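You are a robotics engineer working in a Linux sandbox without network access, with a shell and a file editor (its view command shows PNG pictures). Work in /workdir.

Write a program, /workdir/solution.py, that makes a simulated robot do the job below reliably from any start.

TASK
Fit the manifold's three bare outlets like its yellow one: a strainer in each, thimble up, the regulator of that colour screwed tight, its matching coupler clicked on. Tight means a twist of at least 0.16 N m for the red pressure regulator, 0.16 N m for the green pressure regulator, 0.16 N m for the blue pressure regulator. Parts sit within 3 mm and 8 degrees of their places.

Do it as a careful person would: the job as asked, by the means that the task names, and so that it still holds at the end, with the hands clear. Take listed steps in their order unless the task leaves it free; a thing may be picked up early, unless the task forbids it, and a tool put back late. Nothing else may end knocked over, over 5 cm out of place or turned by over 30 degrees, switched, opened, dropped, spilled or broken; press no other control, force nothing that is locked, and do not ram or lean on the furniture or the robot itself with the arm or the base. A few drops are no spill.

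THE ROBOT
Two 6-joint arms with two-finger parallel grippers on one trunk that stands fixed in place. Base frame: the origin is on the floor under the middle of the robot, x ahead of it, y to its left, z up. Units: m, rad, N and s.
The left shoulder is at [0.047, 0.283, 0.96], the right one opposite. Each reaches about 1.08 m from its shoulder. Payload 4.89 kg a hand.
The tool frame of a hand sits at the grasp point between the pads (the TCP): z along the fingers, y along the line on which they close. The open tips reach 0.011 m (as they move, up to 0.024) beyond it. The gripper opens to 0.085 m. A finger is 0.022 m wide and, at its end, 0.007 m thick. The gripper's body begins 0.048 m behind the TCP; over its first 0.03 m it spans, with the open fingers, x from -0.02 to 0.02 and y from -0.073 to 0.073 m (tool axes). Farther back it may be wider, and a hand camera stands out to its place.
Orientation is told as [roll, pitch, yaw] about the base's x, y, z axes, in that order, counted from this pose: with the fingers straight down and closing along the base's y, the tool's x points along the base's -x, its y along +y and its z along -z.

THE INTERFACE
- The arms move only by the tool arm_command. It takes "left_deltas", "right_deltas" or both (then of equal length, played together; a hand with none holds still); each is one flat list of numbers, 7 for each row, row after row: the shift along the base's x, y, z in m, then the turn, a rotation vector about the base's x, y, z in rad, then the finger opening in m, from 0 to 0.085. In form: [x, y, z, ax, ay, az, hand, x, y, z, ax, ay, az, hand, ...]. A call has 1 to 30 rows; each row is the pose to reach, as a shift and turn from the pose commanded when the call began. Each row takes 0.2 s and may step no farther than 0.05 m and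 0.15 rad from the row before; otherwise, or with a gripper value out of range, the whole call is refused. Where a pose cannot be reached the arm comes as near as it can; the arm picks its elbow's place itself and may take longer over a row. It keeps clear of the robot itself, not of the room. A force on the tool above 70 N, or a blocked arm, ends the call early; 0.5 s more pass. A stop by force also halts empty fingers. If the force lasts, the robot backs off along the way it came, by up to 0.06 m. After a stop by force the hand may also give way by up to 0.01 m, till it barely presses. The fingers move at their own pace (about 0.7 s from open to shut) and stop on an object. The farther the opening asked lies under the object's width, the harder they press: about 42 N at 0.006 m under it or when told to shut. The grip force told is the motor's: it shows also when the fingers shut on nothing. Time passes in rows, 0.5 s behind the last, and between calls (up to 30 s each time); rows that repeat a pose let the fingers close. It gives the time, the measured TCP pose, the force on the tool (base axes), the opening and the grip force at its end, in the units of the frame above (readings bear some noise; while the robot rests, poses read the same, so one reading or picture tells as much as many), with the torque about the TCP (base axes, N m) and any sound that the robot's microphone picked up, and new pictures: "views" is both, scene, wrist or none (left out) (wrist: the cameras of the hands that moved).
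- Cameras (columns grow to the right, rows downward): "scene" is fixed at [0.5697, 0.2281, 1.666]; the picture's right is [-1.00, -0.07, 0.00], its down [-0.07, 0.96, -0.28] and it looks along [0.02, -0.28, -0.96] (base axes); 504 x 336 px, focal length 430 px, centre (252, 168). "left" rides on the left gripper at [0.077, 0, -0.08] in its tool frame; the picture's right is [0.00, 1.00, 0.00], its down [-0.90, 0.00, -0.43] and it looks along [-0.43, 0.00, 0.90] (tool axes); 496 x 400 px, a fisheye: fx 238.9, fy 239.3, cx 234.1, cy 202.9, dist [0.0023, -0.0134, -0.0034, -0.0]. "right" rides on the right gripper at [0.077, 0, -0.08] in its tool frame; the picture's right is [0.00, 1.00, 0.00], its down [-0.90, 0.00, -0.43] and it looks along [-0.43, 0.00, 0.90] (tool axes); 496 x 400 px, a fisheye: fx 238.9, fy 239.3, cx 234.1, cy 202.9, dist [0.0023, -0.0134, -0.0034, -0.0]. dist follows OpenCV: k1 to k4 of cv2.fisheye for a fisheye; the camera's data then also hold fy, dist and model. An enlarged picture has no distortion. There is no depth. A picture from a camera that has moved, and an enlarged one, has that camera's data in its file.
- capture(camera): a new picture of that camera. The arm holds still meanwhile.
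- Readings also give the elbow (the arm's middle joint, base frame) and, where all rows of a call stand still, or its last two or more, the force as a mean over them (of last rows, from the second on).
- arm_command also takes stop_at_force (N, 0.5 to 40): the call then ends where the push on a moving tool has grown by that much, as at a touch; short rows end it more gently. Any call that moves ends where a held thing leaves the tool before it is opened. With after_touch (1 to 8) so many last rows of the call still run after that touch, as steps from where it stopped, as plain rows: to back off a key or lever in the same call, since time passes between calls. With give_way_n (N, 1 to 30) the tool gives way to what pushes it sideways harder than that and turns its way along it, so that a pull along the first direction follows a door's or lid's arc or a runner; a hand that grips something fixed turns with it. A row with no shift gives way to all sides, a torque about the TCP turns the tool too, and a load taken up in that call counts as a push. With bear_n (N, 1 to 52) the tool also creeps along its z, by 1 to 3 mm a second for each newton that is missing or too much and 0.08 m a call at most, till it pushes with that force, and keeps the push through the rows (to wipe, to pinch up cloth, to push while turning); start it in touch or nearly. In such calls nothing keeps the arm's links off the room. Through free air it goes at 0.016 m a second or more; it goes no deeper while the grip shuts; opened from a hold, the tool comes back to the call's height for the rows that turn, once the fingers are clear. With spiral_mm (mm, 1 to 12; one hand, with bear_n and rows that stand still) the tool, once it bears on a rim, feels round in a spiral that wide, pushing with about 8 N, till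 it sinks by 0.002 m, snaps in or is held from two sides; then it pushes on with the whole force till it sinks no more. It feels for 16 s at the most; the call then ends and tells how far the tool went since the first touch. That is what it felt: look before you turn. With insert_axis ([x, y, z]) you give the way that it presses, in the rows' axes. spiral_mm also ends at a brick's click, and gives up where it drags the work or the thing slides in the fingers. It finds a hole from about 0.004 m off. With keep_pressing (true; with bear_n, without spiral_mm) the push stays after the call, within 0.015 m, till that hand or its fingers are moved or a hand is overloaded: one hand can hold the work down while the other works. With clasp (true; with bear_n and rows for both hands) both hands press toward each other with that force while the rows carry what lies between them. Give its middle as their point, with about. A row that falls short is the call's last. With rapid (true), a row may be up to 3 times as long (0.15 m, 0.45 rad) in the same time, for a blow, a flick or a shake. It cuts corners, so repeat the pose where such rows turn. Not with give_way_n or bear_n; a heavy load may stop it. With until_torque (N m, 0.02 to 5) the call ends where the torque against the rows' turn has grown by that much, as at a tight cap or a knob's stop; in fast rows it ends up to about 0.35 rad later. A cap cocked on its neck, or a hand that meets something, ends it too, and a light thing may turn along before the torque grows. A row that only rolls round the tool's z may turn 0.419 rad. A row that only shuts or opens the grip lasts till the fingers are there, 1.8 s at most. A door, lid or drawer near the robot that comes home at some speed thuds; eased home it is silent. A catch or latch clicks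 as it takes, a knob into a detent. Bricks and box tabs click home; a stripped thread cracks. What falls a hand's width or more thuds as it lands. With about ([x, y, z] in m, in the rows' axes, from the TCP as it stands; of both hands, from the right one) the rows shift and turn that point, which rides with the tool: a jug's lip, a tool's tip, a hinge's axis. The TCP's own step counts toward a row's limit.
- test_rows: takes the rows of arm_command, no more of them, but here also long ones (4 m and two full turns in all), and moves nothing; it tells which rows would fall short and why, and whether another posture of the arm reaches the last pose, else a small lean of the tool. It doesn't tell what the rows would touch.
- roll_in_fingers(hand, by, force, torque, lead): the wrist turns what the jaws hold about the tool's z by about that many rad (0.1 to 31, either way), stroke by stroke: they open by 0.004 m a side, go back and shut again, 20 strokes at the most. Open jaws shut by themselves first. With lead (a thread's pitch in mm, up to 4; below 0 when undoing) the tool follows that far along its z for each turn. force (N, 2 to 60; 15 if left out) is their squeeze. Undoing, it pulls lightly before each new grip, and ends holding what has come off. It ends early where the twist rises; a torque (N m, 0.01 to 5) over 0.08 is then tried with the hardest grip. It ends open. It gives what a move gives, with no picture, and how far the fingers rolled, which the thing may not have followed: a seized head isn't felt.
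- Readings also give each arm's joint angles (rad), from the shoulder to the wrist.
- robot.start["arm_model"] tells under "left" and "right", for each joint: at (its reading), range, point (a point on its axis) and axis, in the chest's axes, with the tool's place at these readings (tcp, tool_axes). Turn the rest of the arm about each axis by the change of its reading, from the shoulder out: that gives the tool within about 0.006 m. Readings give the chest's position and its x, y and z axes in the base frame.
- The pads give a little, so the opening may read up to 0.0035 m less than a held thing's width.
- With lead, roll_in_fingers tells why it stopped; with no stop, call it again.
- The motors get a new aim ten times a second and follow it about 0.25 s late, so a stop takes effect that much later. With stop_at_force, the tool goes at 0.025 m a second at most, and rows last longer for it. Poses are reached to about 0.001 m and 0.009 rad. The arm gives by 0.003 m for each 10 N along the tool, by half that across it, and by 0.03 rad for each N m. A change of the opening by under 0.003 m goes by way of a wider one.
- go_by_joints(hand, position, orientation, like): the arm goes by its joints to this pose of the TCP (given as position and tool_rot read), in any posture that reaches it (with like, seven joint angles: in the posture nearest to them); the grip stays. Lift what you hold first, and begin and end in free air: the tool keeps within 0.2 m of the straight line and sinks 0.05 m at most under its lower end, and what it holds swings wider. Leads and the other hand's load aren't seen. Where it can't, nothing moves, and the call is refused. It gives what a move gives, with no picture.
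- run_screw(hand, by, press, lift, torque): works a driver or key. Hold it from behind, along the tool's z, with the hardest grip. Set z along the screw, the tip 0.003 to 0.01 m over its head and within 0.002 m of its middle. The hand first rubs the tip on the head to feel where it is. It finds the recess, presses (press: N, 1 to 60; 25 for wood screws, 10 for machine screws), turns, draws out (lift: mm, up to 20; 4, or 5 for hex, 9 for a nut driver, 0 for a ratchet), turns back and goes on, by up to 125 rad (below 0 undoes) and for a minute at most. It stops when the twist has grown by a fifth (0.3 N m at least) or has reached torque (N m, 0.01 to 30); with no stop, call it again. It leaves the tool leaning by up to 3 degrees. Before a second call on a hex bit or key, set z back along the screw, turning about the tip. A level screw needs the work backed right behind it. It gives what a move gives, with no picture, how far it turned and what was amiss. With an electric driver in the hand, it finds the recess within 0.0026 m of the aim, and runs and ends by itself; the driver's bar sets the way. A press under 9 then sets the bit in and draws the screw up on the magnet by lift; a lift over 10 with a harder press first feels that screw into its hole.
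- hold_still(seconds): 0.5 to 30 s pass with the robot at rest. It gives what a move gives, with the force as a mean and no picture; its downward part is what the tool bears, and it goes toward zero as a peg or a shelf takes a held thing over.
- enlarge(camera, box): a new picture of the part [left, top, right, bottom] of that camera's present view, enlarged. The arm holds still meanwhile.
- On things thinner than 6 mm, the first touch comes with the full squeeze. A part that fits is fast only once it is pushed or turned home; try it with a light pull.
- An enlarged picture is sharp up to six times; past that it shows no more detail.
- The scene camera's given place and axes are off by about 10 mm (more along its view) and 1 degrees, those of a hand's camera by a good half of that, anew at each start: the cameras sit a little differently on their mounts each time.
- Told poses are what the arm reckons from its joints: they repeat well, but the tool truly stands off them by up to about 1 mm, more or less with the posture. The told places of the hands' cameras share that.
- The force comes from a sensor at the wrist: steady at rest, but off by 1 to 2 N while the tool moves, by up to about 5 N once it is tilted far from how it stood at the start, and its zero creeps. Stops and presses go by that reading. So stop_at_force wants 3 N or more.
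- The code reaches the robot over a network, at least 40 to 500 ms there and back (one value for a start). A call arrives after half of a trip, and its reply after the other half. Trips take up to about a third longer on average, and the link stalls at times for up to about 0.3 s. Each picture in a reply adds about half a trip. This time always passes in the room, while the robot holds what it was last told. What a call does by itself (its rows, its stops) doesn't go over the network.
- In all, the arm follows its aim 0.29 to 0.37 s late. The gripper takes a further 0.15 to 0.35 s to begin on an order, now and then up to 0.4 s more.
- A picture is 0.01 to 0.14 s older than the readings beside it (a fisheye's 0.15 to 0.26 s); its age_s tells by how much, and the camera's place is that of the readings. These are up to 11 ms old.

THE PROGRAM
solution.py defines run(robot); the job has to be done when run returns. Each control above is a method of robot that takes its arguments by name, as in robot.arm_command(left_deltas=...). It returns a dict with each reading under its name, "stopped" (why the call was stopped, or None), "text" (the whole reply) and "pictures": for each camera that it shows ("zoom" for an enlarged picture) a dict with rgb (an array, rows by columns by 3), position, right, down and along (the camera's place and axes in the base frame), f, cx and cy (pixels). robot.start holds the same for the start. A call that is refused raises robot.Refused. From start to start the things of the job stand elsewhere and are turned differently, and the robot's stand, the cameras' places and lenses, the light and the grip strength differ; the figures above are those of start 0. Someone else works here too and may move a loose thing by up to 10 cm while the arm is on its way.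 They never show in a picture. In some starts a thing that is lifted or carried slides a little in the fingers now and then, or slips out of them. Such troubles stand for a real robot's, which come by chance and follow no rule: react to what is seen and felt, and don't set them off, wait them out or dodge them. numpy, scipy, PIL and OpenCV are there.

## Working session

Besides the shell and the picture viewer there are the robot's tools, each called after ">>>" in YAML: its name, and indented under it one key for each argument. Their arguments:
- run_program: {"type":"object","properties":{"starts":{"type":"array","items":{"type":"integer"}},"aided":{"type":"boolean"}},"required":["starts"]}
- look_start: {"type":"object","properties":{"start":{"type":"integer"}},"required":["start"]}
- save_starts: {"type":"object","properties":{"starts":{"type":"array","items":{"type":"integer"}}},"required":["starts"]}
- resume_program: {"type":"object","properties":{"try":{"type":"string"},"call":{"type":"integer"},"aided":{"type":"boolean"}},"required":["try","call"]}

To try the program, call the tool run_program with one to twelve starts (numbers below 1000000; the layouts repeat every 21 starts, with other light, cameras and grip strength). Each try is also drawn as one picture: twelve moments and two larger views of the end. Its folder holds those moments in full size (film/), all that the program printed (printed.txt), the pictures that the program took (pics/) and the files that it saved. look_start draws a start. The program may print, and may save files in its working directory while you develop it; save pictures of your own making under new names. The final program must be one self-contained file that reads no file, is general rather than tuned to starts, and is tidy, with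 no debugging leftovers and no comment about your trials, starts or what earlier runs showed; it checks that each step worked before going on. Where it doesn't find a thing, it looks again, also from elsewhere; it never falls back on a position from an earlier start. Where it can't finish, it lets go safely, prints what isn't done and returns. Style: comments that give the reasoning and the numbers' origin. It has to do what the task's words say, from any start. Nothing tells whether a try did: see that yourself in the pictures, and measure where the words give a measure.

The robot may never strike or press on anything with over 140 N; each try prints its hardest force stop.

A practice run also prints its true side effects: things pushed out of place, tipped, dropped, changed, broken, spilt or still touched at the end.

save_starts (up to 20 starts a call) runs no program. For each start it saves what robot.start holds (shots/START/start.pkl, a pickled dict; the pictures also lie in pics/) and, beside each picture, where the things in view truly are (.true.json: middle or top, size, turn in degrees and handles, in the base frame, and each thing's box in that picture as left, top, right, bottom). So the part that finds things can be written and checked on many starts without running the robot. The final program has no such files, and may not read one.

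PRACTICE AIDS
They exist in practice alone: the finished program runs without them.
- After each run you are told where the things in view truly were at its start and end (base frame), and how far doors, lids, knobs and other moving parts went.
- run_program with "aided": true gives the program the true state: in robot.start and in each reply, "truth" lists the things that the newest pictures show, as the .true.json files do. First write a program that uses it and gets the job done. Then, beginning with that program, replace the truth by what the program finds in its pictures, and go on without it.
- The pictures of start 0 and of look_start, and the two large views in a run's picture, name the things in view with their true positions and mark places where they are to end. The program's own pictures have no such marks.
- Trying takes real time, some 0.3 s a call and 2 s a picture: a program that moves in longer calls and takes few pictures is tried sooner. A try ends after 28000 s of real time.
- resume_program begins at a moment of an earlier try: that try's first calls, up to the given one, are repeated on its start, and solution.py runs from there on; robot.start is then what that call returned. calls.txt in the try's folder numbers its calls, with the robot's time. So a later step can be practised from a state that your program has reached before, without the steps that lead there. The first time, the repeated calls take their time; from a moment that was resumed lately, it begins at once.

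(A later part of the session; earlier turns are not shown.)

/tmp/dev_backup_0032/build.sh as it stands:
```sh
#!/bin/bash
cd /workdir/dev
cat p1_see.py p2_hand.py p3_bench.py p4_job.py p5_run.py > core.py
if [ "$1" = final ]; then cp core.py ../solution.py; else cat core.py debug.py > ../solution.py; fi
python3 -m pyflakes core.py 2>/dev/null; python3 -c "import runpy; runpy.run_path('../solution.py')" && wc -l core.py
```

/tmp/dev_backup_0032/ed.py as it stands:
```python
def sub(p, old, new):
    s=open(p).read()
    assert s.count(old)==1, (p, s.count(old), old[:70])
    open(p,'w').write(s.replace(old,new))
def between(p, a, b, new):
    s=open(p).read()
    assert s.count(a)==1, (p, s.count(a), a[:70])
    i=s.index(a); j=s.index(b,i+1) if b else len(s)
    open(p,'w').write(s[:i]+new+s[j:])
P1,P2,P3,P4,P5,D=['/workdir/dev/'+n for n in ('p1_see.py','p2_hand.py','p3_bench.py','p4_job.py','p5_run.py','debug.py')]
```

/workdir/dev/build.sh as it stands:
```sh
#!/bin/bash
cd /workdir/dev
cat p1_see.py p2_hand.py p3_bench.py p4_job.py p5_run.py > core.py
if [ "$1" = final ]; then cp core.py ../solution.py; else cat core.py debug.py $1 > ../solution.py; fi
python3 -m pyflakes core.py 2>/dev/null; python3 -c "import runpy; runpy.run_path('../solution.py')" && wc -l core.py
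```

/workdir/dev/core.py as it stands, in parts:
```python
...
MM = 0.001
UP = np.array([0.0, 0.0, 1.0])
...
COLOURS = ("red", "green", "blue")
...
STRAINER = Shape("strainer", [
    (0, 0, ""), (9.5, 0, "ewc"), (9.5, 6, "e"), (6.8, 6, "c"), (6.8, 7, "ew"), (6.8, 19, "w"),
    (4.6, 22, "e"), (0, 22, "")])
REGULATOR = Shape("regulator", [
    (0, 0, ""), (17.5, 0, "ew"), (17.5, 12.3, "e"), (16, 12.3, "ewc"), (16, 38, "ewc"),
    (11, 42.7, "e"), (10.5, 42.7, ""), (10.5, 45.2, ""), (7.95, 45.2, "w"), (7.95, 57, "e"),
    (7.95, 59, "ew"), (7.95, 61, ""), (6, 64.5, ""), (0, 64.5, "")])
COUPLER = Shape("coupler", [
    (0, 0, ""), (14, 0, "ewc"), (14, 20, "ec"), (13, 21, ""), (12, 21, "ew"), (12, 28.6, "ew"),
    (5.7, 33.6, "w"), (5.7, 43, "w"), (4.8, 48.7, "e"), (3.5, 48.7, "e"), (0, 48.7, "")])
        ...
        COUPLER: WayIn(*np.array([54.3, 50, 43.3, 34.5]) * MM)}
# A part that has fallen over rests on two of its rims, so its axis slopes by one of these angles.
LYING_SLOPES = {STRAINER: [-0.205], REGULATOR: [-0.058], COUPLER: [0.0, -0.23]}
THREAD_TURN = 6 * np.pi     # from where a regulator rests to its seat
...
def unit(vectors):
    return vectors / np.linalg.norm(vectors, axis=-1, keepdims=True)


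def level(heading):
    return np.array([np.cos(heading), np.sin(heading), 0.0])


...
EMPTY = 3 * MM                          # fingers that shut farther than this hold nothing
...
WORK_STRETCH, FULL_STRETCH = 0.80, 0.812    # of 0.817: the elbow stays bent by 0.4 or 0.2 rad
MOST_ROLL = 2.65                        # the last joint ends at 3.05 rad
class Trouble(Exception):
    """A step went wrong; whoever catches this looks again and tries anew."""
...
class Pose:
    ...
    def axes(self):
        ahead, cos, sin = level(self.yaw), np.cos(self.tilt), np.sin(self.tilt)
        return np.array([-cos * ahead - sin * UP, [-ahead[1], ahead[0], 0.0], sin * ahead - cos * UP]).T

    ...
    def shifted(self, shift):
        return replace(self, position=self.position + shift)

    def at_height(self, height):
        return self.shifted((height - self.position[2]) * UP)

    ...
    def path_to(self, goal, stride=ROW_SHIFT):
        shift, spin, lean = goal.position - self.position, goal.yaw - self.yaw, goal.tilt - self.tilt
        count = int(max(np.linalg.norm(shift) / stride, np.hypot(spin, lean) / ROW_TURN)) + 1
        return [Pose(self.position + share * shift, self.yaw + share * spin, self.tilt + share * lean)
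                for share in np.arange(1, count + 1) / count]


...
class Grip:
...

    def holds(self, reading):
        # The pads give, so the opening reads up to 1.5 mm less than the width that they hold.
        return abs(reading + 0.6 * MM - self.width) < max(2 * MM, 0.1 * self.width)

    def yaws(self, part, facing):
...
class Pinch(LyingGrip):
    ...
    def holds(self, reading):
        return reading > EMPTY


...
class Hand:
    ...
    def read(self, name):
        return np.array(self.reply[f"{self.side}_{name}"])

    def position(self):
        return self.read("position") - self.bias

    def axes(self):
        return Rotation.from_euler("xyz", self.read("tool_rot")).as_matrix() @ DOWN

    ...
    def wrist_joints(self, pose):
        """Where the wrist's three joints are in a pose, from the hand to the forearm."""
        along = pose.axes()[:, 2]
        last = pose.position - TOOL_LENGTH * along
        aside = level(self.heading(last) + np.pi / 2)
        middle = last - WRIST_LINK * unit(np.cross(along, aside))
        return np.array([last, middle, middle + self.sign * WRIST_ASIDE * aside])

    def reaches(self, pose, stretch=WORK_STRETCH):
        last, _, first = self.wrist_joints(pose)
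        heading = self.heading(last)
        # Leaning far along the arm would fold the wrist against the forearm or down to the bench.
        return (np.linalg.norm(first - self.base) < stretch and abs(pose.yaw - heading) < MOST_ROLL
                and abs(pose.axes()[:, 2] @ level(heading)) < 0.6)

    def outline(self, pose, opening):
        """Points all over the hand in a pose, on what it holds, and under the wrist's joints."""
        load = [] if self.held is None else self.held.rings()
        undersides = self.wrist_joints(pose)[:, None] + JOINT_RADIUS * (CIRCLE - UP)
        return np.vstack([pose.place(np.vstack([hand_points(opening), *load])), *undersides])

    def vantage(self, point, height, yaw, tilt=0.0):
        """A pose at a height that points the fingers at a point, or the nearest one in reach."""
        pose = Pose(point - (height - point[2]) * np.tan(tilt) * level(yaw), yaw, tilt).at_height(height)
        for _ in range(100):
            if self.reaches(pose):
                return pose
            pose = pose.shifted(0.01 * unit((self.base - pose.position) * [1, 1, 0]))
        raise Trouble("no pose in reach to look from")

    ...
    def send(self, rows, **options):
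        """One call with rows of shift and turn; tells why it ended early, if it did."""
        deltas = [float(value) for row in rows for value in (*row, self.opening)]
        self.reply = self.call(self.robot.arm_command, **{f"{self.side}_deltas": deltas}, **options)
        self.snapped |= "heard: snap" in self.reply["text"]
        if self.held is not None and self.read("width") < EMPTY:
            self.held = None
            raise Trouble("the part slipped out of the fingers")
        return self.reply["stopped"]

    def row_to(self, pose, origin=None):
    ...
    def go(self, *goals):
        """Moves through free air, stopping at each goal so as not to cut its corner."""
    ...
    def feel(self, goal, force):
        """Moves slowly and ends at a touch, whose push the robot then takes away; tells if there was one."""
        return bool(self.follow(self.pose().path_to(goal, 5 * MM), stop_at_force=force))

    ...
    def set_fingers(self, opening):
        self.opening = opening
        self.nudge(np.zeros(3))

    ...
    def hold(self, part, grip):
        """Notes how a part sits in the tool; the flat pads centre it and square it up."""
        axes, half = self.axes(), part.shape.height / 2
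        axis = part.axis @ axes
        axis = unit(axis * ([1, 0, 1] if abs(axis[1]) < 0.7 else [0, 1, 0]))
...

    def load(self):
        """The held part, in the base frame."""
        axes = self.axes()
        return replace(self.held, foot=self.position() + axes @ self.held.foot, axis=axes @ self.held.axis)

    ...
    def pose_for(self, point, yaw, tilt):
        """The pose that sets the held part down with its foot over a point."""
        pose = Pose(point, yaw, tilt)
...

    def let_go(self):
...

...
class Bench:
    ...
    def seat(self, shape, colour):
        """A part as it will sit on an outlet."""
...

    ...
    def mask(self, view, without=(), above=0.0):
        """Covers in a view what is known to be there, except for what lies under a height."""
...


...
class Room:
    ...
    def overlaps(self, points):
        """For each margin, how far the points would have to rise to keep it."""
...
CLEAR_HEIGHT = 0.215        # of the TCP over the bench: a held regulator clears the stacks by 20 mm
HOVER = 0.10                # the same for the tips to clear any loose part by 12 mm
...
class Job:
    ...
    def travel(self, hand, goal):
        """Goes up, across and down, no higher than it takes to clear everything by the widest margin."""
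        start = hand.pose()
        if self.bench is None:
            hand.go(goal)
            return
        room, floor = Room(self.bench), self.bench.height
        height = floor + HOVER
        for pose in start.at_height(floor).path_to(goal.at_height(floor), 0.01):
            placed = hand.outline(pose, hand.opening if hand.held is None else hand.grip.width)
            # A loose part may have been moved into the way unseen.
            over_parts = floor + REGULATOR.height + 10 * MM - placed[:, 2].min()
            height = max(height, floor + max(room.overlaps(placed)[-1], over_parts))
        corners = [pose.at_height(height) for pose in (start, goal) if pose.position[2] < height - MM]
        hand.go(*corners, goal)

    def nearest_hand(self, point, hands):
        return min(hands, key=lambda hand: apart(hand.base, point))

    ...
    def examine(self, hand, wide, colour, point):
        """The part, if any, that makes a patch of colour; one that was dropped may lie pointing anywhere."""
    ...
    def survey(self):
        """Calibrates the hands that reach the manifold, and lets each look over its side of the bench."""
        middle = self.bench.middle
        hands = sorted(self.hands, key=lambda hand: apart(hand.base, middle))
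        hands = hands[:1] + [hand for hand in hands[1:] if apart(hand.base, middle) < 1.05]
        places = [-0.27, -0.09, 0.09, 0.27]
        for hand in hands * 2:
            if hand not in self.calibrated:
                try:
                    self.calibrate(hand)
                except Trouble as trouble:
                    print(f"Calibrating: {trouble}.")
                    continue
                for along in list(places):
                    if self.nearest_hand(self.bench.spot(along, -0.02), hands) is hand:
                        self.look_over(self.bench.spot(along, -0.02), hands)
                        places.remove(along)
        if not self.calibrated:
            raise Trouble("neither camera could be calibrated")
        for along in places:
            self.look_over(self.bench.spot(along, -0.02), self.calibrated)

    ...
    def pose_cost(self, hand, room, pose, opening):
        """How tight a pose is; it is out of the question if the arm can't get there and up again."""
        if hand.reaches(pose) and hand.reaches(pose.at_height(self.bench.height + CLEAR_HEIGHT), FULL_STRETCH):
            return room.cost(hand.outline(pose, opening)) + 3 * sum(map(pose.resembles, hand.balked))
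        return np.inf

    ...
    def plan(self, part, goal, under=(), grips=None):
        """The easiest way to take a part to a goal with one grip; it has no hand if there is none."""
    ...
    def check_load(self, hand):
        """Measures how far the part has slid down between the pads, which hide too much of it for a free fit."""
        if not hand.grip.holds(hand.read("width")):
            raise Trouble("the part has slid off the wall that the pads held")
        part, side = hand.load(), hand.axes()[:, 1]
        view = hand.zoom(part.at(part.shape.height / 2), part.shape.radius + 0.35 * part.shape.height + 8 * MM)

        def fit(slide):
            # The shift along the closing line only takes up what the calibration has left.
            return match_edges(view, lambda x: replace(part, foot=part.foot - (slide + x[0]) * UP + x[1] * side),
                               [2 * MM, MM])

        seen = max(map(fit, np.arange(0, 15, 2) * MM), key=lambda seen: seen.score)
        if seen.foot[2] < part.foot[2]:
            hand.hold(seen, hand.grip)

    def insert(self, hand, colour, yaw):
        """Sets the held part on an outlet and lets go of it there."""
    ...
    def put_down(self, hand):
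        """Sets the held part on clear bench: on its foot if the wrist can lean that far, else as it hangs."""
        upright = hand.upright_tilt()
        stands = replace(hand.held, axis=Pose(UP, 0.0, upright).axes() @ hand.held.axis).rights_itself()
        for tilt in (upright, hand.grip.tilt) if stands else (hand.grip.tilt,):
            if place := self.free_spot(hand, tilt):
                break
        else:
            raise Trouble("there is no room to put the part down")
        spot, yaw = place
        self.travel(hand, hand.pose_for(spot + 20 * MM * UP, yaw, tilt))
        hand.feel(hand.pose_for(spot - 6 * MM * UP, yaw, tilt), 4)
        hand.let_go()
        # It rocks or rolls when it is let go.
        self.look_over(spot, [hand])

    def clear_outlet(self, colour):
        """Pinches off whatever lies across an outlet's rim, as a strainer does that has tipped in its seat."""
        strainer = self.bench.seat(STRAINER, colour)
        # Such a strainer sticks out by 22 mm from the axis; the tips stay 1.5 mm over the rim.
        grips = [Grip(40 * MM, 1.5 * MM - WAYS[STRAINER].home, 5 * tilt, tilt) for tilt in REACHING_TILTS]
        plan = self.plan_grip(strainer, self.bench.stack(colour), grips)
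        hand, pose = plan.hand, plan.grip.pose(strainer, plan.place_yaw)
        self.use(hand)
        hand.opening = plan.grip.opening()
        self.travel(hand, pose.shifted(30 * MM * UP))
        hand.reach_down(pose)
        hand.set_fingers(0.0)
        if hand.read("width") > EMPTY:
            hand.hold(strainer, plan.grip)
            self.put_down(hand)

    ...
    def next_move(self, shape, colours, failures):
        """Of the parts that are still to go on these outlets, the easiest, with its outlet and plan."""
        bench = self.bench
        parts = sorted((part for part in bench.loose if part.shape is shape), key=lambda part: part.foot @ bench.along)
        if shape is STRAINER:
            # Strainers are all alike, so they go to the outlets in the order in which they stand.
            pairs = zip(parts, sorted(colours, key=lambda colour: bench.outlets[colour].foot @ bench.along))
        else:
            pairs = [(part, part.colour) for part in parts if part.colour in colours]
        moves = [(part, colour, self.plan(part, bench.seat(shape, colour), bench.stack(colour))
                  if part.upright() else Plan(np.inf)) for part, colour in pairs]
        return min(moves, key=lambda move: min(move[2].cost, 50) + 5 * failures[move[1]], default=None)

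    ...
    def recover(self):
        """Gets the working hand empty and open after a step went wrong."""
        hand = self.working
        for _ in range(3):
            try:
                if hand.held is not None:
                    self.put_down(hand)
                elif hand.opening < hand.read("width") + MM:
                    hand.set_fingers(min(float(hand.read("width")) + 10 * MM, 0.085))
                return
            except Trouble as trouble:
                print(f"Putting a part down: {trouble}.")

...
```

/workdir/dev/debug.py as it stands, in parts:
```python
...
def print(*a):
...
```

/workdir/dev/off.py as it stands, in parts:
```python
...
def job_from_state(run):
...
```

```bash
cd /workdir/dev; python3 - <<'E'
from ed import *
sub(P2,'''    def holds(self, reading):
        return reading > EMPTY
''','''    def holds(self, reading):
        # Every part is thicker than this, and a test lead is not.
        return reading > 9 * MM
''')
sub(P2,'''        if self.held is not None and self.read("width") < EMPTY:
            self.held = None
            raise Trouble("the part slipped out of the fingers")
        return self.reply["stopped"]
''','''        if self.held is not None:
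            self.check_grip()
        return self.reply["stopped"]
''')
sub(P2,'''    def load(self):
''','''    def check_grip(self):
        """Notices a part that has slipped: right out, or till the fingers shut on its neck."""
        width, part = float(self.read("width")), self.load()
        if width < EMPTY:
            self.held = None
            raise Trouble("the part slipped out of the fingers")
        if not self.grip.holds(width):
            # The neck lies a good half of the part's height over the wall that was held.
            self.hold(replace(part, foot=part.foot - 0.55 * part.shape.height * UP), replace(self.grip, width=width))
            raise Trouble("the part slipped and hangs by its neck")

    def load(self):
''')
sub(P4,'''        if not hand.grip.holds(hand.read("width")):
            raise Trouble("the part has slid off the wall that the pads held")
''','')
sub(P4,"            hand.hold(strainer, plan.grip)\n","            hand.hold(strainer, replace(plan.grip, width=float(hand.read(\"width\"))))\n")
sub(P4,'''        self.travel(hand, hand.pose_for(spot + 20 * MM * UP, yaw, tilt))
        hand.feel(hand.pose_for(spot - 6 * MM * UP, yaw, tilt), 4)
''','''        # A part that has slipped or turned in the fingers may hang lower or higher than is thought.
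        self.travel(hand, hand.pose_for(spot + 35 * MM * UP, yaw, tilt))
        hand.feel(hand.pose_for(spot - 15 * MM * UP, yaw, tilt), 4)
''')
between(P4,"        for _ in range(3):\n            try:\n                if hand.held is not None:","            except Trouble as trouble:\n                print(f\"Putting",'''        for attempt in range(4):
            try:
                if hand.held is not None and attempt < 2:
                    self.put_down(hand)
                elif hand.held is not None:
                    # With nowhere better to go, the part is set on whatever is under it.
                    hand.feel(hand.pose().at_height(self.bench.height), 4)
                    hand.let_go()
                elif hand.opening < hand.read("width") + MM:
                    hand.set_fingers(min(float(hand.read("width")) + 10 * MM, 0.085))
                return
''')
# --- a way round when the direct one leaves the reach
between(P2,"    def reaches(self, pose","    def outline(self",'''    def stretch(self, pose):
        return np.linalg.norm(self.wrist_joints(pose)[-1] - self.base)

    def reaches(self, pose):
        heading = self.heading(self.wrist_joints(pose)[0])
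        # Leaning far along the arm would fold the wrist against the forearm or down to the bench.
        return (self.stretch(pose) < WORK_STRETCH and abs(pose.yaw - heading) < MOST_ROLL
                and abs(pose.axes()[:, 2] @ level(heading)) < 0.6)

    def drawn_in(self, pose, distance):
        return pose.shifted(distance * unit((self.base - pose.position) * [1, 1, 0]))

''')
sub(P2,"            pose = pose.shifted(0.01 * unit((self.base - pose.position) * [1, 1, 0]))\n","            pose = self.drawn_in(pose, 0.01)\n")
sub(P4,"hand.reaches(pose.at_height(self.bench.height + CLEAR_HEIGHT), FULL_STRETCH):","hand.stretch(pose.at_height(self.bench.height + CLEAR_HEIGHT)) < FULL_STRETCH:")
between(P4,"        height = floor + HOVER\n","    def nearest_hand",'''        stops = [pose.at_height(floor + CLEAR_HEIGHT) for pose in (start, goal)]
        farthest = max(stops[0].path_to(stops[1]), key=hand.stretch)
        if hand.stretch(farthest) > max(FULL_STRETCH, *map(hand.stretch, stops)) + MM:
            # Turning a leaning hand swings the wrist outward, so that is done nearer to the robot.
            stops.insert(1, hand.drawn_in(farthest, 0.15))
        height = floor + HOVER
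        for pose in (pose for here, there in zip(stops, stops[1:]) for pose in here.path_to(there, 0.01)):
            placed = hand.outline(pose.at_height(floor), hand.opening if hand.held is None else hand.grip.width)
            # A loose part may have been moved into the way unseen.
            over_parts = floor + REGULATOR.height + 10 * MM - placed[:, 2].min()
            height = max(height, floor + max(room.overlaps(placed)[-1], over_parts))
        # An end that is high enough already needs no corner over it.
        corners = stops[start.position[2] > height - MM:len(stops) - (goal.position[2] > height - MM)]
        hand.go(*(pose.at_height(height) for pose in corners), goal)

''')
sub(P4,'''        parts = sorted((part for part in bench.loose if part.shape is shape), key=lambda part: part.foot @ bench.along)
        if shape is STRAINER:
            # Strainers are all alike, so they go to the outlets in the order in which they stand.
            pairs = zip(parts, sorted(colours, key=lambda colour: bench.outlets[colour].foot @ bench.along))
''','''        parts = sorted((part for part in bench.loose if part.shape is shape), key=lambda part: -part.score)
        if shape is STRAINER:
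            # Strainers are all alike, so the surest ones go to the outlets in the order in which they stand.
            pairs = zip(sorted(parts[:len(colours)], key=lambda part: part.foot @ bench.along),
                        sorted(colours, key=lambda colour: bench.outlets[colour].foot @ bench.along))
''')
sub(P1,'''# A part that has fallen over rests on two of its rims, so its axis slopes by one of these angles.
LYING_SLOPES = {STRAINER: [-0.205], REGULATOR: [-0.058], COUPLER: [0.0, -0.23]}''','''# The slope of a fallen part's axis: it rests on two of its rims, or else leans with its top on something.
LYING_SLOPES = {STRAINER: [-0.205], REGULATOR: [-0.058, 0.5], COUPLER: [0.0, -0.23, 0.5]}''')
E
./build.sh exp_drop.py; awk 'length>119' core.py
cat > t21.py <<'E'
from t10 import *
import off
run='030_start62'; st,num,gv=load(run); j=off.job_from_state(run); b=j.bench
for c in COLOURS: b.fitted[c]=[b.seat(STRAINER,c),b.seat(REGULATOR,c)]
class H:
    def zoom(s,p,r): return gv(s.n,'left')[0]
for wide,n in ((485,486),(490,491),(502,503),(541,542)):
    h=H(); h.n=n; w=gv(wide,'left')[0]; b.mask(w)
    p=j.examine(h,w,'green',np.array([0.672,0.153,0.732]))
    print(p and (p.shape.name,p.foot,p.axis,p.score))
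    if p:
        b.loose=[p]; pl=j.plan(p,p); print(pl.cost,pl.grip,pl.pick_yaw); b.loose=[]
E
python3 t21.py
```

```text
1669 core.py
('coupler', array([0.66 , 0.147, 0.732]), array([0.763, 0.341, 0.549]), np.float64(0.7534619445231423))
23.310049811895304 Pinch(width=np.float64(0.048598711305964284), height=np.float64(0.024350000000000004), cost=np.float64(8.732050807568877), tilt=0.1, aside=0.006, turned=np.float64(2.6179938779914944)) -0.10353142503562562
None
None
('coupler', array([0.66 , 0.145, 0.732]), array([0.771, 0.417, 0.481]), np.float64(0.5605018840116613))
15.749811078908175 Pinch(width=np.float64(0.048598711305964284), height=np.float64(0.024350000000000004), cost=np.float64(9.232050807568877), tilt=0.2, aside=0.006, turned=np.float64(2.6179938779914944)) -0.02823300880171642
```

```bash
cd /workdir; ls dev; wc -l dev/p*.py; cat dev/build.sh; cat dev/exp_drop.py
```

```text
bak028
base.py
base2.py
build.sh
core.py
debug.py
ed.py
ex1.py
exp_drop.py
fit0.py
grip.py
ins.py
ins2.py
ins3.py
ins4.py
lay.pkl
lay.py
lg.sh
mont.py
off.py
p1_see.py
p2_hand.py
p3_bench.py
p4_job.py
p5_run.py
sum.py
t1.py
t10.pkl
t10.py
t11.py
t12.py
t13.py
t14.py
t15.py
t16.py
t17.py
t18.py
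t19.py
t2.py
t20.py
t21.py
t3.py
t4.py
t5.py
t6.py
t7.py
t8.py
t9.py
x_out.npy
  450 dev/p1_see.py
  435 dev/p2_hand.py
  100 dev/p3_bench.py
  670 dev/p4_job.py
   14 dev/p5_run.py
 1669 total
#!/bin/bash
cd /workdir/dev
cat p1_see.py p2_hand.py p3_bench.py p4_job.py p5_run.py > core.py
if [ "$1" = final ]; then cp core.py ../solution.py; else cat core.py debug.py $1 > ../solution.py; fi
python3 -m pyflakes core.py 2>/dev/null; python3 -c "import runpy; runpy.run_path('../solution.py')" && wc -l core.py


# ---- practice-only: drop parts on purpose
LIMIT = 3000
_D = {"armed": False, "rng": None, "dropped": 0, "seen": []}
_ins = Job.insert
def _ins2(self, hand, colour, yaw):
    if _D["rng"] is None: _D["rng"] = np.random.default_rng(int(abs(self.robot.start["left_position"][0]) * 1e5) + SEED)
    key = (hand.held.shape.name, colour)
    if key not in _D["seen"]:
        _D["seen"].append(key); _D["armed"] = _D["rng"].random() < PROB
    return _ins(self, hand, colour, yaw)
Job.insert = _ins2
_send = Hand.send
def _send2(self, rows, **options):
    if _D["armed"] and self.held is not None and len(rows) > 6:
        _D["armed"] = False
        k = int(_D["rng"].integers(1, len(rows) - 4))
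        rows = rows[:k + 4]
        deltas = [float(v) for n, row in enumerate(rows) for v in (*row, self.grip.width + 0.006 if n >= k else 0.0)]
        self.reply = self.robot.arm_command(**{f"{self.side}_deltas": deltas})
        print("DROP", self.held.colour, self.held.shape.name, np.round(self.position(), 3))
        return _send(self, [np.zeros(6)] * 5)
    return _send(self, rows, **options)
Hand.send = _send2
_wrap(Job, "relay", None, lambda s, p: print("relay", _fmt(p)))
SEED, PROB = 1, 0.3
```

```bash
cd /workdir; cat dev/p2_hand.py
```

```text
# -------------------------------------------------------------------- hands

DOWN = np.diag([-1.0, 1.0, -1.0])       # the tool's axes with the fingers straight down
TIPS = 24 * MM                          # how far the tips lie beyond the TCP, up to 40 mm open
HALF_PAD = 11 * MM
EMPTY = 3 * MM                          # fingers that shut farther than this hold nothing
ROW_SHIFT, ROW_TURN = 0.04, 0.135       # a little under what a row may step
STIFFNESS = 1.8 / MM                    # N/m that a command past a hard contact presses with

# The arm's sizes, as robot.start["arm_model"] gives them.
PAN_AXIS = np.array([0.06, 0.42, 0.96])
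WRIST_ASIDE, WRIST_LINK, TOOL_LENGTH, JOINT_RADIUS = 0.134, 0.100, 0.242, 0.06
WORK_STRETCH, FULL_STRETCH = 0.80, 0.812    # of 0.817: the elbow stays bent by 0.4 or 0.2 rad
MOST_ROLL = 2.65                        # the last joint ends at 3.05 rad


class Trouble(Exception):
    """A step went wrong; whoever catches this looks again and tries anew."""


@dataclass(eq=False)
class Pose:
    """A pose of the TCP with the closing line level; tilt leans the wrist to the camera's side."""
    position: np.ndarray
    yaw: float
    tilt: float = 0.0

    def axes(self):
        ahead, cos, sin = level(self.yaw), np.cos(self.tilt), np.sin(self.tilt)
        return np.array([-cos * ahead - sin * UP, [-ahead[1], ahead[0], 0.0], sin * ahead - cos * UP]).T

    def place(self, points):
        """Points of the tool frame, in the base frame."""
        return self.position + points @ self.axes().T

    def shifted(self, shift):
        return replace(self, position=self.position + shift)

    def at_height(self, height):
        return self.shifted((height - self.position[2]) * UP)

    def resembles(self, other):
        """Whether the fingers stand in about the same places in both poses."""
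        return np.linalg.norm(self.position - other.position) < 20 * MM and abs(np.sin(self.yaw - other.yaw)) < 0.4

    def path_to(self, goal, stride=ROW_SHIFT):
        shift, spin, lean = goal.position - self.position, goal.yaw - self.yaw, goal.tilt - self.tilt
        count = int(max(np.linalg.norm(shift) / stride, np.hypot(spin, lean) / ROW_TURN)) + 1
        return [Pose(self.position + share * shift, self.yaw + share * spin, self.tilt + share * lean)
                for share in np.arange(1, count + 1) / count]


@dataclass(frozen=True)
class Grip:
    """How the pads hold an upright part."""
    width: float        # of the wall between them
    height: float       # of their lowest corner over the part's foot
    cost: float = 0.0   # how much less it is liked than the plain grip
    tilt: float = 0.0
    aside: float = 0.0  # from the part's axis, to the camera's side

    def opening(self):
        return self.width + 10 * MM

    def holds(self, reading):
        # The pads give, so the opening reads up to 1.5 mm less than the width that they hold.
        return abs(reading + 0.6 * MM - self.width) < max(2 * MM, 0.1 * self.width)

    def yaws(self, part, facing):
        # Beside the pipe there may be room only for a hand that is square to it.
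        return facing + np.arange(-32, 33) * np.pi / 24

    def tips(self, part):
        # A tilt dips one corner of the pads, so they stay higher.
        return part.at(self.height + HALF_PAD * abs(np.sin(self.tilt)))

    def pose(self, part, yaw):
        pose = Pose(self.tips(part) - self.aside * level(yaw), yaw, self.tilt)
        return pose.shifted(-TIPS * pose.axes()[:, 2])


@dataclass(frozen=True)
class LyingGrip(Grip):
    """How the pads hold a lying part; height tells where along it their middle is."""
    turned: float = 0.0     # from the yaw that has the camera on the side of the part's top

    def yaws(self, part, facing):
        return np.arctan2(-part.axis[1], -part.axis[0]) + self.turned + 2 * np.pi * np.arange(-1, 2)

    def tips(self, part):
        # The tips go 4 mm past the axis, as far as that leaves 1 mm to the bench.
        lowest = part.rings()[..., 2].min() + MM + HALF_PAD * abs(np.sin(self.tilt))
        return np.maximum(part.at(self.height) - 4 * MM * UP, [-np.inf, -np.inf, lowest])


class Pinch(LyingGrip):
    """A grip on a lying part from any side: the closing pads turn it, so its width is only the most to expect."""

    def holds(self, reading):
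        # Every part is thicker than this, and a test lead is not.
        return reading > 9 * MM


# A part is held by its body or, where that is hemmed in, 30 mm higher by its neck.
UPRIGHT_GRIPS = {STRAINER: [Grip(13.6 * MM, 8 * MM)],
                 REGULATOR: [Grip(32 * MM, 18 * MM), Grip(15.9 * MM, 48 * MM, cost=2.0)],
                 COUPLER: [Grip(28 * MM, 5 * MM), Grip(11.4 * MM, 35 * MM, cost=2.0)]}
# Taken at these slants, a lying part is near enough upright when the wrist leans over the other way.
LYING_GRIPS = {STRAINER: LyingGrip(13.6 * MM, 20.5 * MM, tilt=0.1),
               REGULATOR: LyingGrip(32 * MM, 26 * MM, tilt=0.35),
               COUPLER: LyingGrip(28 * MM, 14 * MM, tilt=0.45)}
REACHING_TILTS = (0.0, 0.1, 0.2, 0.3, 0.4)      # each step adds 20 mm to the arm's reach
TILT_RANGE = (-1.1, 0.6)    # beyond these the gripper's plug or the camera would touch the bench


def grips_for(part):
    """All grips for a part, the best first; each keeps 4 mm or more of its wall between the pads."""
    if part.upright():
        plain, grips = UPRIGHT_GRIPS[part.shape], []
    else:
        # Where there is no room for the slant, the part is first moved as it lies; a square grip is the surest.
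        length, thickness = part.shape.height, 2 * part.shape.radius
        plain = [Pinch(length * abs(np.sin(turned)) + thickness * abs(np.cos(turned)), length / 2,
                       cost=4 + 2 * abs(np.sin(turned)) + 2 * abs(np.sin(2 * turned)), turned=turned)
                 for turned in np.arange(-12, 12) * np.pi / 12]
        grips = [LYING_GRIPS[part.shape]]
    grips += [replace(grip, tilt=tilt, aside=aside, cost=grip.cost + 5 * abs(tilt) + 1.5 * (aside != 0))
              for grip in plain for tilt in (*REACHING_TILTS, -0.1, -0.2, -0.3) for aside in (0.0, 6 * MM, -6 * MM)]
    return sorted(grips, key=lambda grip: grip.cost)


def hand_blocks(opening):
    """The hand as blocks (x, y, z from and to) in the tool frame, measured in pictures of it."""
    y = opening / 2 / MM
    finger = [(-11, 11, y, y + 7, -14, 24),         # pad
              (-7, 7, y + 7, y + 13, -23, 18),      # its backing
              (-14, 14, y, y + 31, -40, -17),       # knuckle
              (-14, 14, 0, y + 38, -56, -40),       # links
              (-14, 14, 0, 69, -95, -56)]
    other = [(x0, x1, -y1, -y0, z0, z1) for x0, x1, y0, y1, z0, z1 in finger]
    body = [(-20, 20, -42, 42, -105, -49),          # palm
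            (-38, 38, -38, 38, -170, -105),         # motor
            (-55, -30, -16, 16, -125, -85),         # plug
            (30, 65, -15, 15, -125, -95),           # the camera's bracket
            (65, 100, -15, 15, -115, -80),          # camera
            (-60, 60, -60, 60, -300, -170)]         # wrist
    return np.reshape(finger + other, (-1, 3, 2)) * MM, np.reshape(body, (-1, 3, 2)) * MM


@lru_cache
def hand_points(opening):
    """Points all over the hand, closer together than the thinnest obstacle is wide."""
    points = []
    for block in np.vstack(hand_blocks(opening)):
        lines = [np.linspace(low, high, 2 + int((high - low) / (8 * MM))) for low, high in block]
        grid = np.array(list(itertools.product(*lines)))
        points.append(grid[np.isclose(grid[:, :, None], block).any(axis=(1, 2))])
    return np.vstack(points)


class Hand:
    """One arm with its gripper and camera."""

    def __init__(self, robot, side):
        self.robot, self.side, self.reply = robot, side, robot.start
        self.sign = 1 if side == "left" else -1
        self.base = PAN_AXIS * [1, self.sign, 1]
        self.opening = min(self.read("width"), 0.085)
        self.mount, self.gains = np.zeros(6), None
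        self.bias = np.zeros(3)     # what this arm reads beyond the arm that was calibrated first
        self.held = None            # the part in the fingers, in the tool frame
        self.grip = None
        self.balked = []            # poses on the way to which it met something that is not on the map
        self.snapped = False        # whether a snap has been heard since the last push began
        self.lens = robot.start["pictures"][side]
        self.lens_at = self.position(), self.axes()

    def read(self, name):
        return np.array(self.reply[f"{self.side}_{name}"])

    def position(self):
        return self.read("position") - self.bias

    def axes(self):
        return Rotation.from_euler("xyz", self.read("tool_rot")).as_matrix() @ DOWN

    def force(self):
        return self.read("mean force" if f"{self.side}_mean force" in self.reply else "force")

    def pose(self):
        position, axes = self.position(), self.axes()
        # The yaw counts on from the arm's own heading, as the last joint does.
        heading = self.heading(position)
        yaw = heading + wrapped(np.arctan2(-axes[0, 1], axes[1, 1]) - heading)
        return Pose(position, yaw, np.arctan2(level(yaw) @ axes[:, 2], -axes[2, 2]))

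    def heading(self, wrist):
        """The way that the arm points when its wrist is over a place."""
        x, y, _ = wrist - self.base
        return np.arctan2(y, x) + self.sign * np.arcsin(min(WRIST_ASIDE / np.hypot(x, y), 1))

    def wrist_joints(self, pose):
        """Where the wrist's three joints are in a pose, from the hand to the forearm."""
        along = pose.axes()[:, 2]
        last = pose.position - TOOL_LENGTH * along
        aside = level(self.heading(last) + np.pi / 2)
        middle = last - WRIST_LINK * unit(np.cross(along, aside))
        return np.array([last, middle, middle + self.sign * WRIST_ASIDE * aside])

    def stretch(self, pose):
        return np.linalg.norm(self.wrist_joints(pose)[-1] - self.base)

    def reaches(self, pose):
        heading = self.heading(self.wrist_joints(pose)[0])
        # Leaning far along the arm would fold the wrist against the forearm or down to the bench.
        return (self.stretch(pose) < WORK_STRETCH and abs(pose.yaw - heading) < MOST_ROLL
                and abs(pose.axes()[:, 2] @ level(heading)) < 0.6)

    def drawn_in(self, pose, distance):
        return pose.shifted(distance * unit((self.base - pose.position) * [1, 1, 0]))

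    def outline(self, pose, opening):
        """Points all over the hand in a pose, on what it holds, and under the wrist's joints."""
        load = [] if self.held is None else self.held.rings()
        undersides = self.wrist_joints(pose)[:, None] + JOINT_RADIUS * (CIRCLE - UP)
        return np.vstack([pose.place(np.vstack([hand_points(opening), *load])), *undersides])

    def vantage(self, point, height, yaw, tilt=0.0):
        """A pose at a height that points the fingers at a point, or the nearest one in reach."""
        pose = Pose(point - (height - point[2]) * np.tan(tilt) * level(yaw), yaw, tilt).at_height(height)
        for _ in range(100):
            if self.reaches(pose):
                return pose
            pose = self.drawn_in(pose, 0.01)
        raise Trouble("no pose in reach to look from")

    def call(self, control, **arguments):
        try:
            return control(**arguments)
        except self.robot.Refused as refusal:
            raise Trouble(f"a call was refused: {refusal}") from refusal

    # Motion

    def send(self, rows, **options):
        """One call with rows of shift and turn; tells why it ended early, if it did."""
        deltas = [float(value) for row in rows for value in (*row, self.opening)]
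        self.reply = self.call(self.robot.arm_command, **{f"{self.side}_deltas": deltas}, **options)
        self.snapped |= "heard: snap" in self.reply["text"]
        if self.held is not None:
            self.check_grip()
        return self.reply["stopped"]

    def row_to(self, pose, origin=None):
        """The shift and turn to a pose, from another one or else from where the hand is."""
        position, axes = (origin.position, origin.axes()) if origin else (self.position(), self.axes())
        return np.r_[pose.position - position, Rotation.from_matrix(pose.axes() @ axes.T).as_rotvec()]

    def follow(self, path, origin=None, **options):
        """Plays a path; counted from a given origin, its rows leave a push that is on as it is."""
        # Still rows at the end let the lagging arm come to rest before it is read or looks.
        path, stopped = path + path[-1:] * 2, None
        while path and not stopped:
            # A call turns by less than half a turn, so that its rotation vectors are unambiguous.
            poses = list(itertools.takewhile(lambda pose: abs(pose.yaw - path[0].yaw) < 2.55, path[:30]))
            stopped = self.send([self.row_to(pose, origin) for pose in poses], **options)
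            path, origin = path[len(poses):], poses[-1]
        return stopped

    def go(self, *goals):
        """Moves through free air, stopping at each goal so as not to cut its corner."""
        for targets in (goals, goals[-1:]):
            path = [self.pose()]
            for goal in targets:
                path += path[-1:] + path[-1].path_to(goal)
            stopped = self.follow(path[2:])
            # In free air the force reads 5 N at most, so with more the hand leans on something.
            if not stopped and np.linalg.norm(self.force()) > 12:
                self.follow(path[::-1], path[-1])
                stopped = "it met something"
            miss = np.linalg.norm(self.position() - goals[-1].position)
            if miss < 3 * MM and not stopped:
                return
            if stopped or miss > 20 * MM:
                break
        raise Trouble(f"the {self.side} hand did not get there ({stopped or 'out of reach'})")

    def feel(self, goal, force):
        """Moves slowly and ends at a touch, whose push the robot then takes away; tells if there was one."""
        return bool(self.follow(self.pose().path_to(goal, 5 * MM), stop_at_force=force))

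    def reach_down(self, goal):
        """Lowers the open fingers round a part."""
        if self.feel(goal, 6) and self.position()[2] > goal.position[2] + 2 * MM:
            self.balked.append(goal)
            raise Trouble("the fingers met something on the way down")

    def nudge(self, shift):
        """Shifts the commanded pose; in contact that changes the push instead of the place."""
        self.send([[*shift, 0, 0, 0]] * 3)

    def settle(self, goal):
        """Reaches a pose to 0.4 mm: the joints stick, so each try takes a run-up."""
        run_up = np.array([3 * MM, 3 * MM, 4 * MM, 0.015, 0.015, 0.015])
        for _ in range(4):
            row = self.row_to(goal)
            if np.hypot(*row[:2]) < 0.4 * MM and np.linalg.norm(row[3:]) < 0.01:
                break
            self.send([row + run_up] * 2 + [row] * 3)

    def set_fingers(self, opening):
        self.opening = opening
        self.nudge(np.zeros(3))

    # The part in the fingers

    def hold(self, part, grip):
        """Notes how a part sits in the tool; the flat pads centre it and square it up."""
        axes, half = self.axes(), part.shape.height / 2
        axis = part.axis @ axes
        axis = unit(axis * ([1, 0, 1] if abs(axis[1]) < 0.7 else [0, 1, 0]))
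        middle = (part.at(half) - self.position()) @ axes * [1, 0, 1]
        self.held, self.grip = replace(part, foot=middle - half * axis, axis=axis), grip

    def check_grip(self):
        """Notices a part that has slipped: right out, or till the fingers shut on its neck."""
        width, part = float(self.read("width")), self.load()
        if width < EMPTY:
            self.held = None
            raise Trouble("the part slipped out of the fingers")
        if not self.grip.holds(width):
            # The neck lies a good half of the part's height over the wall that was held.
            self.hold(replace(part, foot=part.foot - 0.55 * part.shape.height * UP), replace(self.grip, width=width))
            raise Trouble("the part slipped and hangs by its neck")

    def load(self):
        """The held part, in the base frame."""
        axes = self.axes()
        return replace(self.held, foot=self.position() + axes @ self.held.foot, axis=axes @ self.held.axis)

    def upright_tilt(self):
        """The tilt that brings the held part as near upright as it can get."""
        return np.clip(np.arctan2(-self.held.axis[0], -self.held.axis[2]), *TILT_RANGE)

    def pose_for(self, point, yaw, tilt):
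        """The pose that sets the held part down with its foot over a point."""
        pose = Pose(point, yaw, tilt)
        lowest = pose.place(self.held.rings())[..., 2].min()
        return pose.shifted(point - [*pose.place(self.held.foot)[:2], lowest])

    def let_go(self):
        self.held = None
        self.set_fingers(self.grip.opening())

    # Pictures

    def view(self, picture):
        view = View(dict(picture, position=picture["position"] - self.bias), self.mount, self.gains)
        pose, (fingers, _) = self.pose(), hand_blocks(self.read("width"))
        view.cover(pose.place(np.array(list(itertools.product(*block)))) for block in fingers)
        return view

    def picture(self):
        return self.view(self.call(self.robot.capture, camera=self.side)["pictures"][self.side])

    def zoom(self, point, radius):
        """An enlarged picture of what lies within a radius of a point."""
        position, axes = self.lens_at
        carry = self.axes() @ axes.T
        lens = {key: carry @ self.lens[key] for key in ("right", "down", "along")}
        lens["position"] = self.position() + carry @ (self.lens["position"] - position)
        camera = Camera({**self.lens, **lens}, self.mount)
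        pixel, half = camera.project(point), radius * camera.scale(point)
        box = np.clip([pixel - half, pixel + half], 0, camera.size)
        if (box[1] - box[0]).min() < half / 2:
            raise Trouble("the place to look at is out of view")
        reply = self.call(self.robot.enlarge, camera=self.side, box=box.ravel().tolist())
        return self.view(reply["pictures"]["zoom"])


@dataclass
class Strokes:
    """A hand that turns a regulator on its outlet, stroke by stroke from a first yaw to a last."""
    hand: Hand
    grip: Grip
    regulator: Body
    first: float
    last: float

    def pose(self, yaw):
        return self.grip.pose(self.regulator, yaw)

    def swing(self, end, push=None, **options):
        """Turns round the regulator: open and centred on it, or holding it and pushing it down."""
        start = self.hand.pose().yaw
        # Upright, only the last joint turns, so it may go fast without leaving the axis.
        rapid = not self.grip.tilt
        count = int(abs(end - start) / (3 * ROW_TURN if rapid else ROW_TURN)) + 1
        path = [self.pose(yaw) for yaw in np.linspace(start, end, count + 1)]
        if push is None:
            return self.hand.follow(path[1:], rapid=rapid)
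        pushed = [pose.shifted(-push / STIFFNESS * UP) for pose in path]
        return self.hand.follow(pushed[1:], path[0], rapid=rapid, **options)

    def twist(self):
        """The torque about the regulator's axis, which a tilted hand's TCP is beside."""
        lever = self.hand.position() - self.regulator.foot
        return (self.hand.read("wrist_torque") + np.cross(lever, self.hand.force()))[2]

    def run_on(self):
        """One stroke with a light grip, which slips before it can strip; tells its angle and if it met drag."""
        self.swing(self.first)
        self.hand.set_fingers(self.grip.width - 3 * MM)
        # Pushing with 4 N lets the thread catch and covers a stroke's travel of 1.4 mm.
        met = self.swing(self.last, push=4.0, until_torque=0.1)
        angle = self.first - self.hand.pose().yaw
        self.hand.set_fingers(self.grip.opening())
        return angle, bool(met)

    def tighten(self):
        """Turns on by up to 0.5 rad with the full grip; tells the twist that was reached."""
        if self.hand.pose().yaw < self.last + 0.5:
            self.swing(self.last + 0.5)
        slack, reached = self.twist(), 0.0
        self.hand.set_fingers(0.0)
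        for step in range(20):
            # Against the bottomed nut, a step this small adds about 0.3 N m.
            self.swing(self.hand.pose().yaw - 0.025, push=0.0)
            reached = max(reached, self.twist() - slack)
            if reached > BOTTOMED or (step > 3 and reached < RUNS_FREE):
                break
        self.hand.set_fingers(self.grip.opening())
        return reached
```

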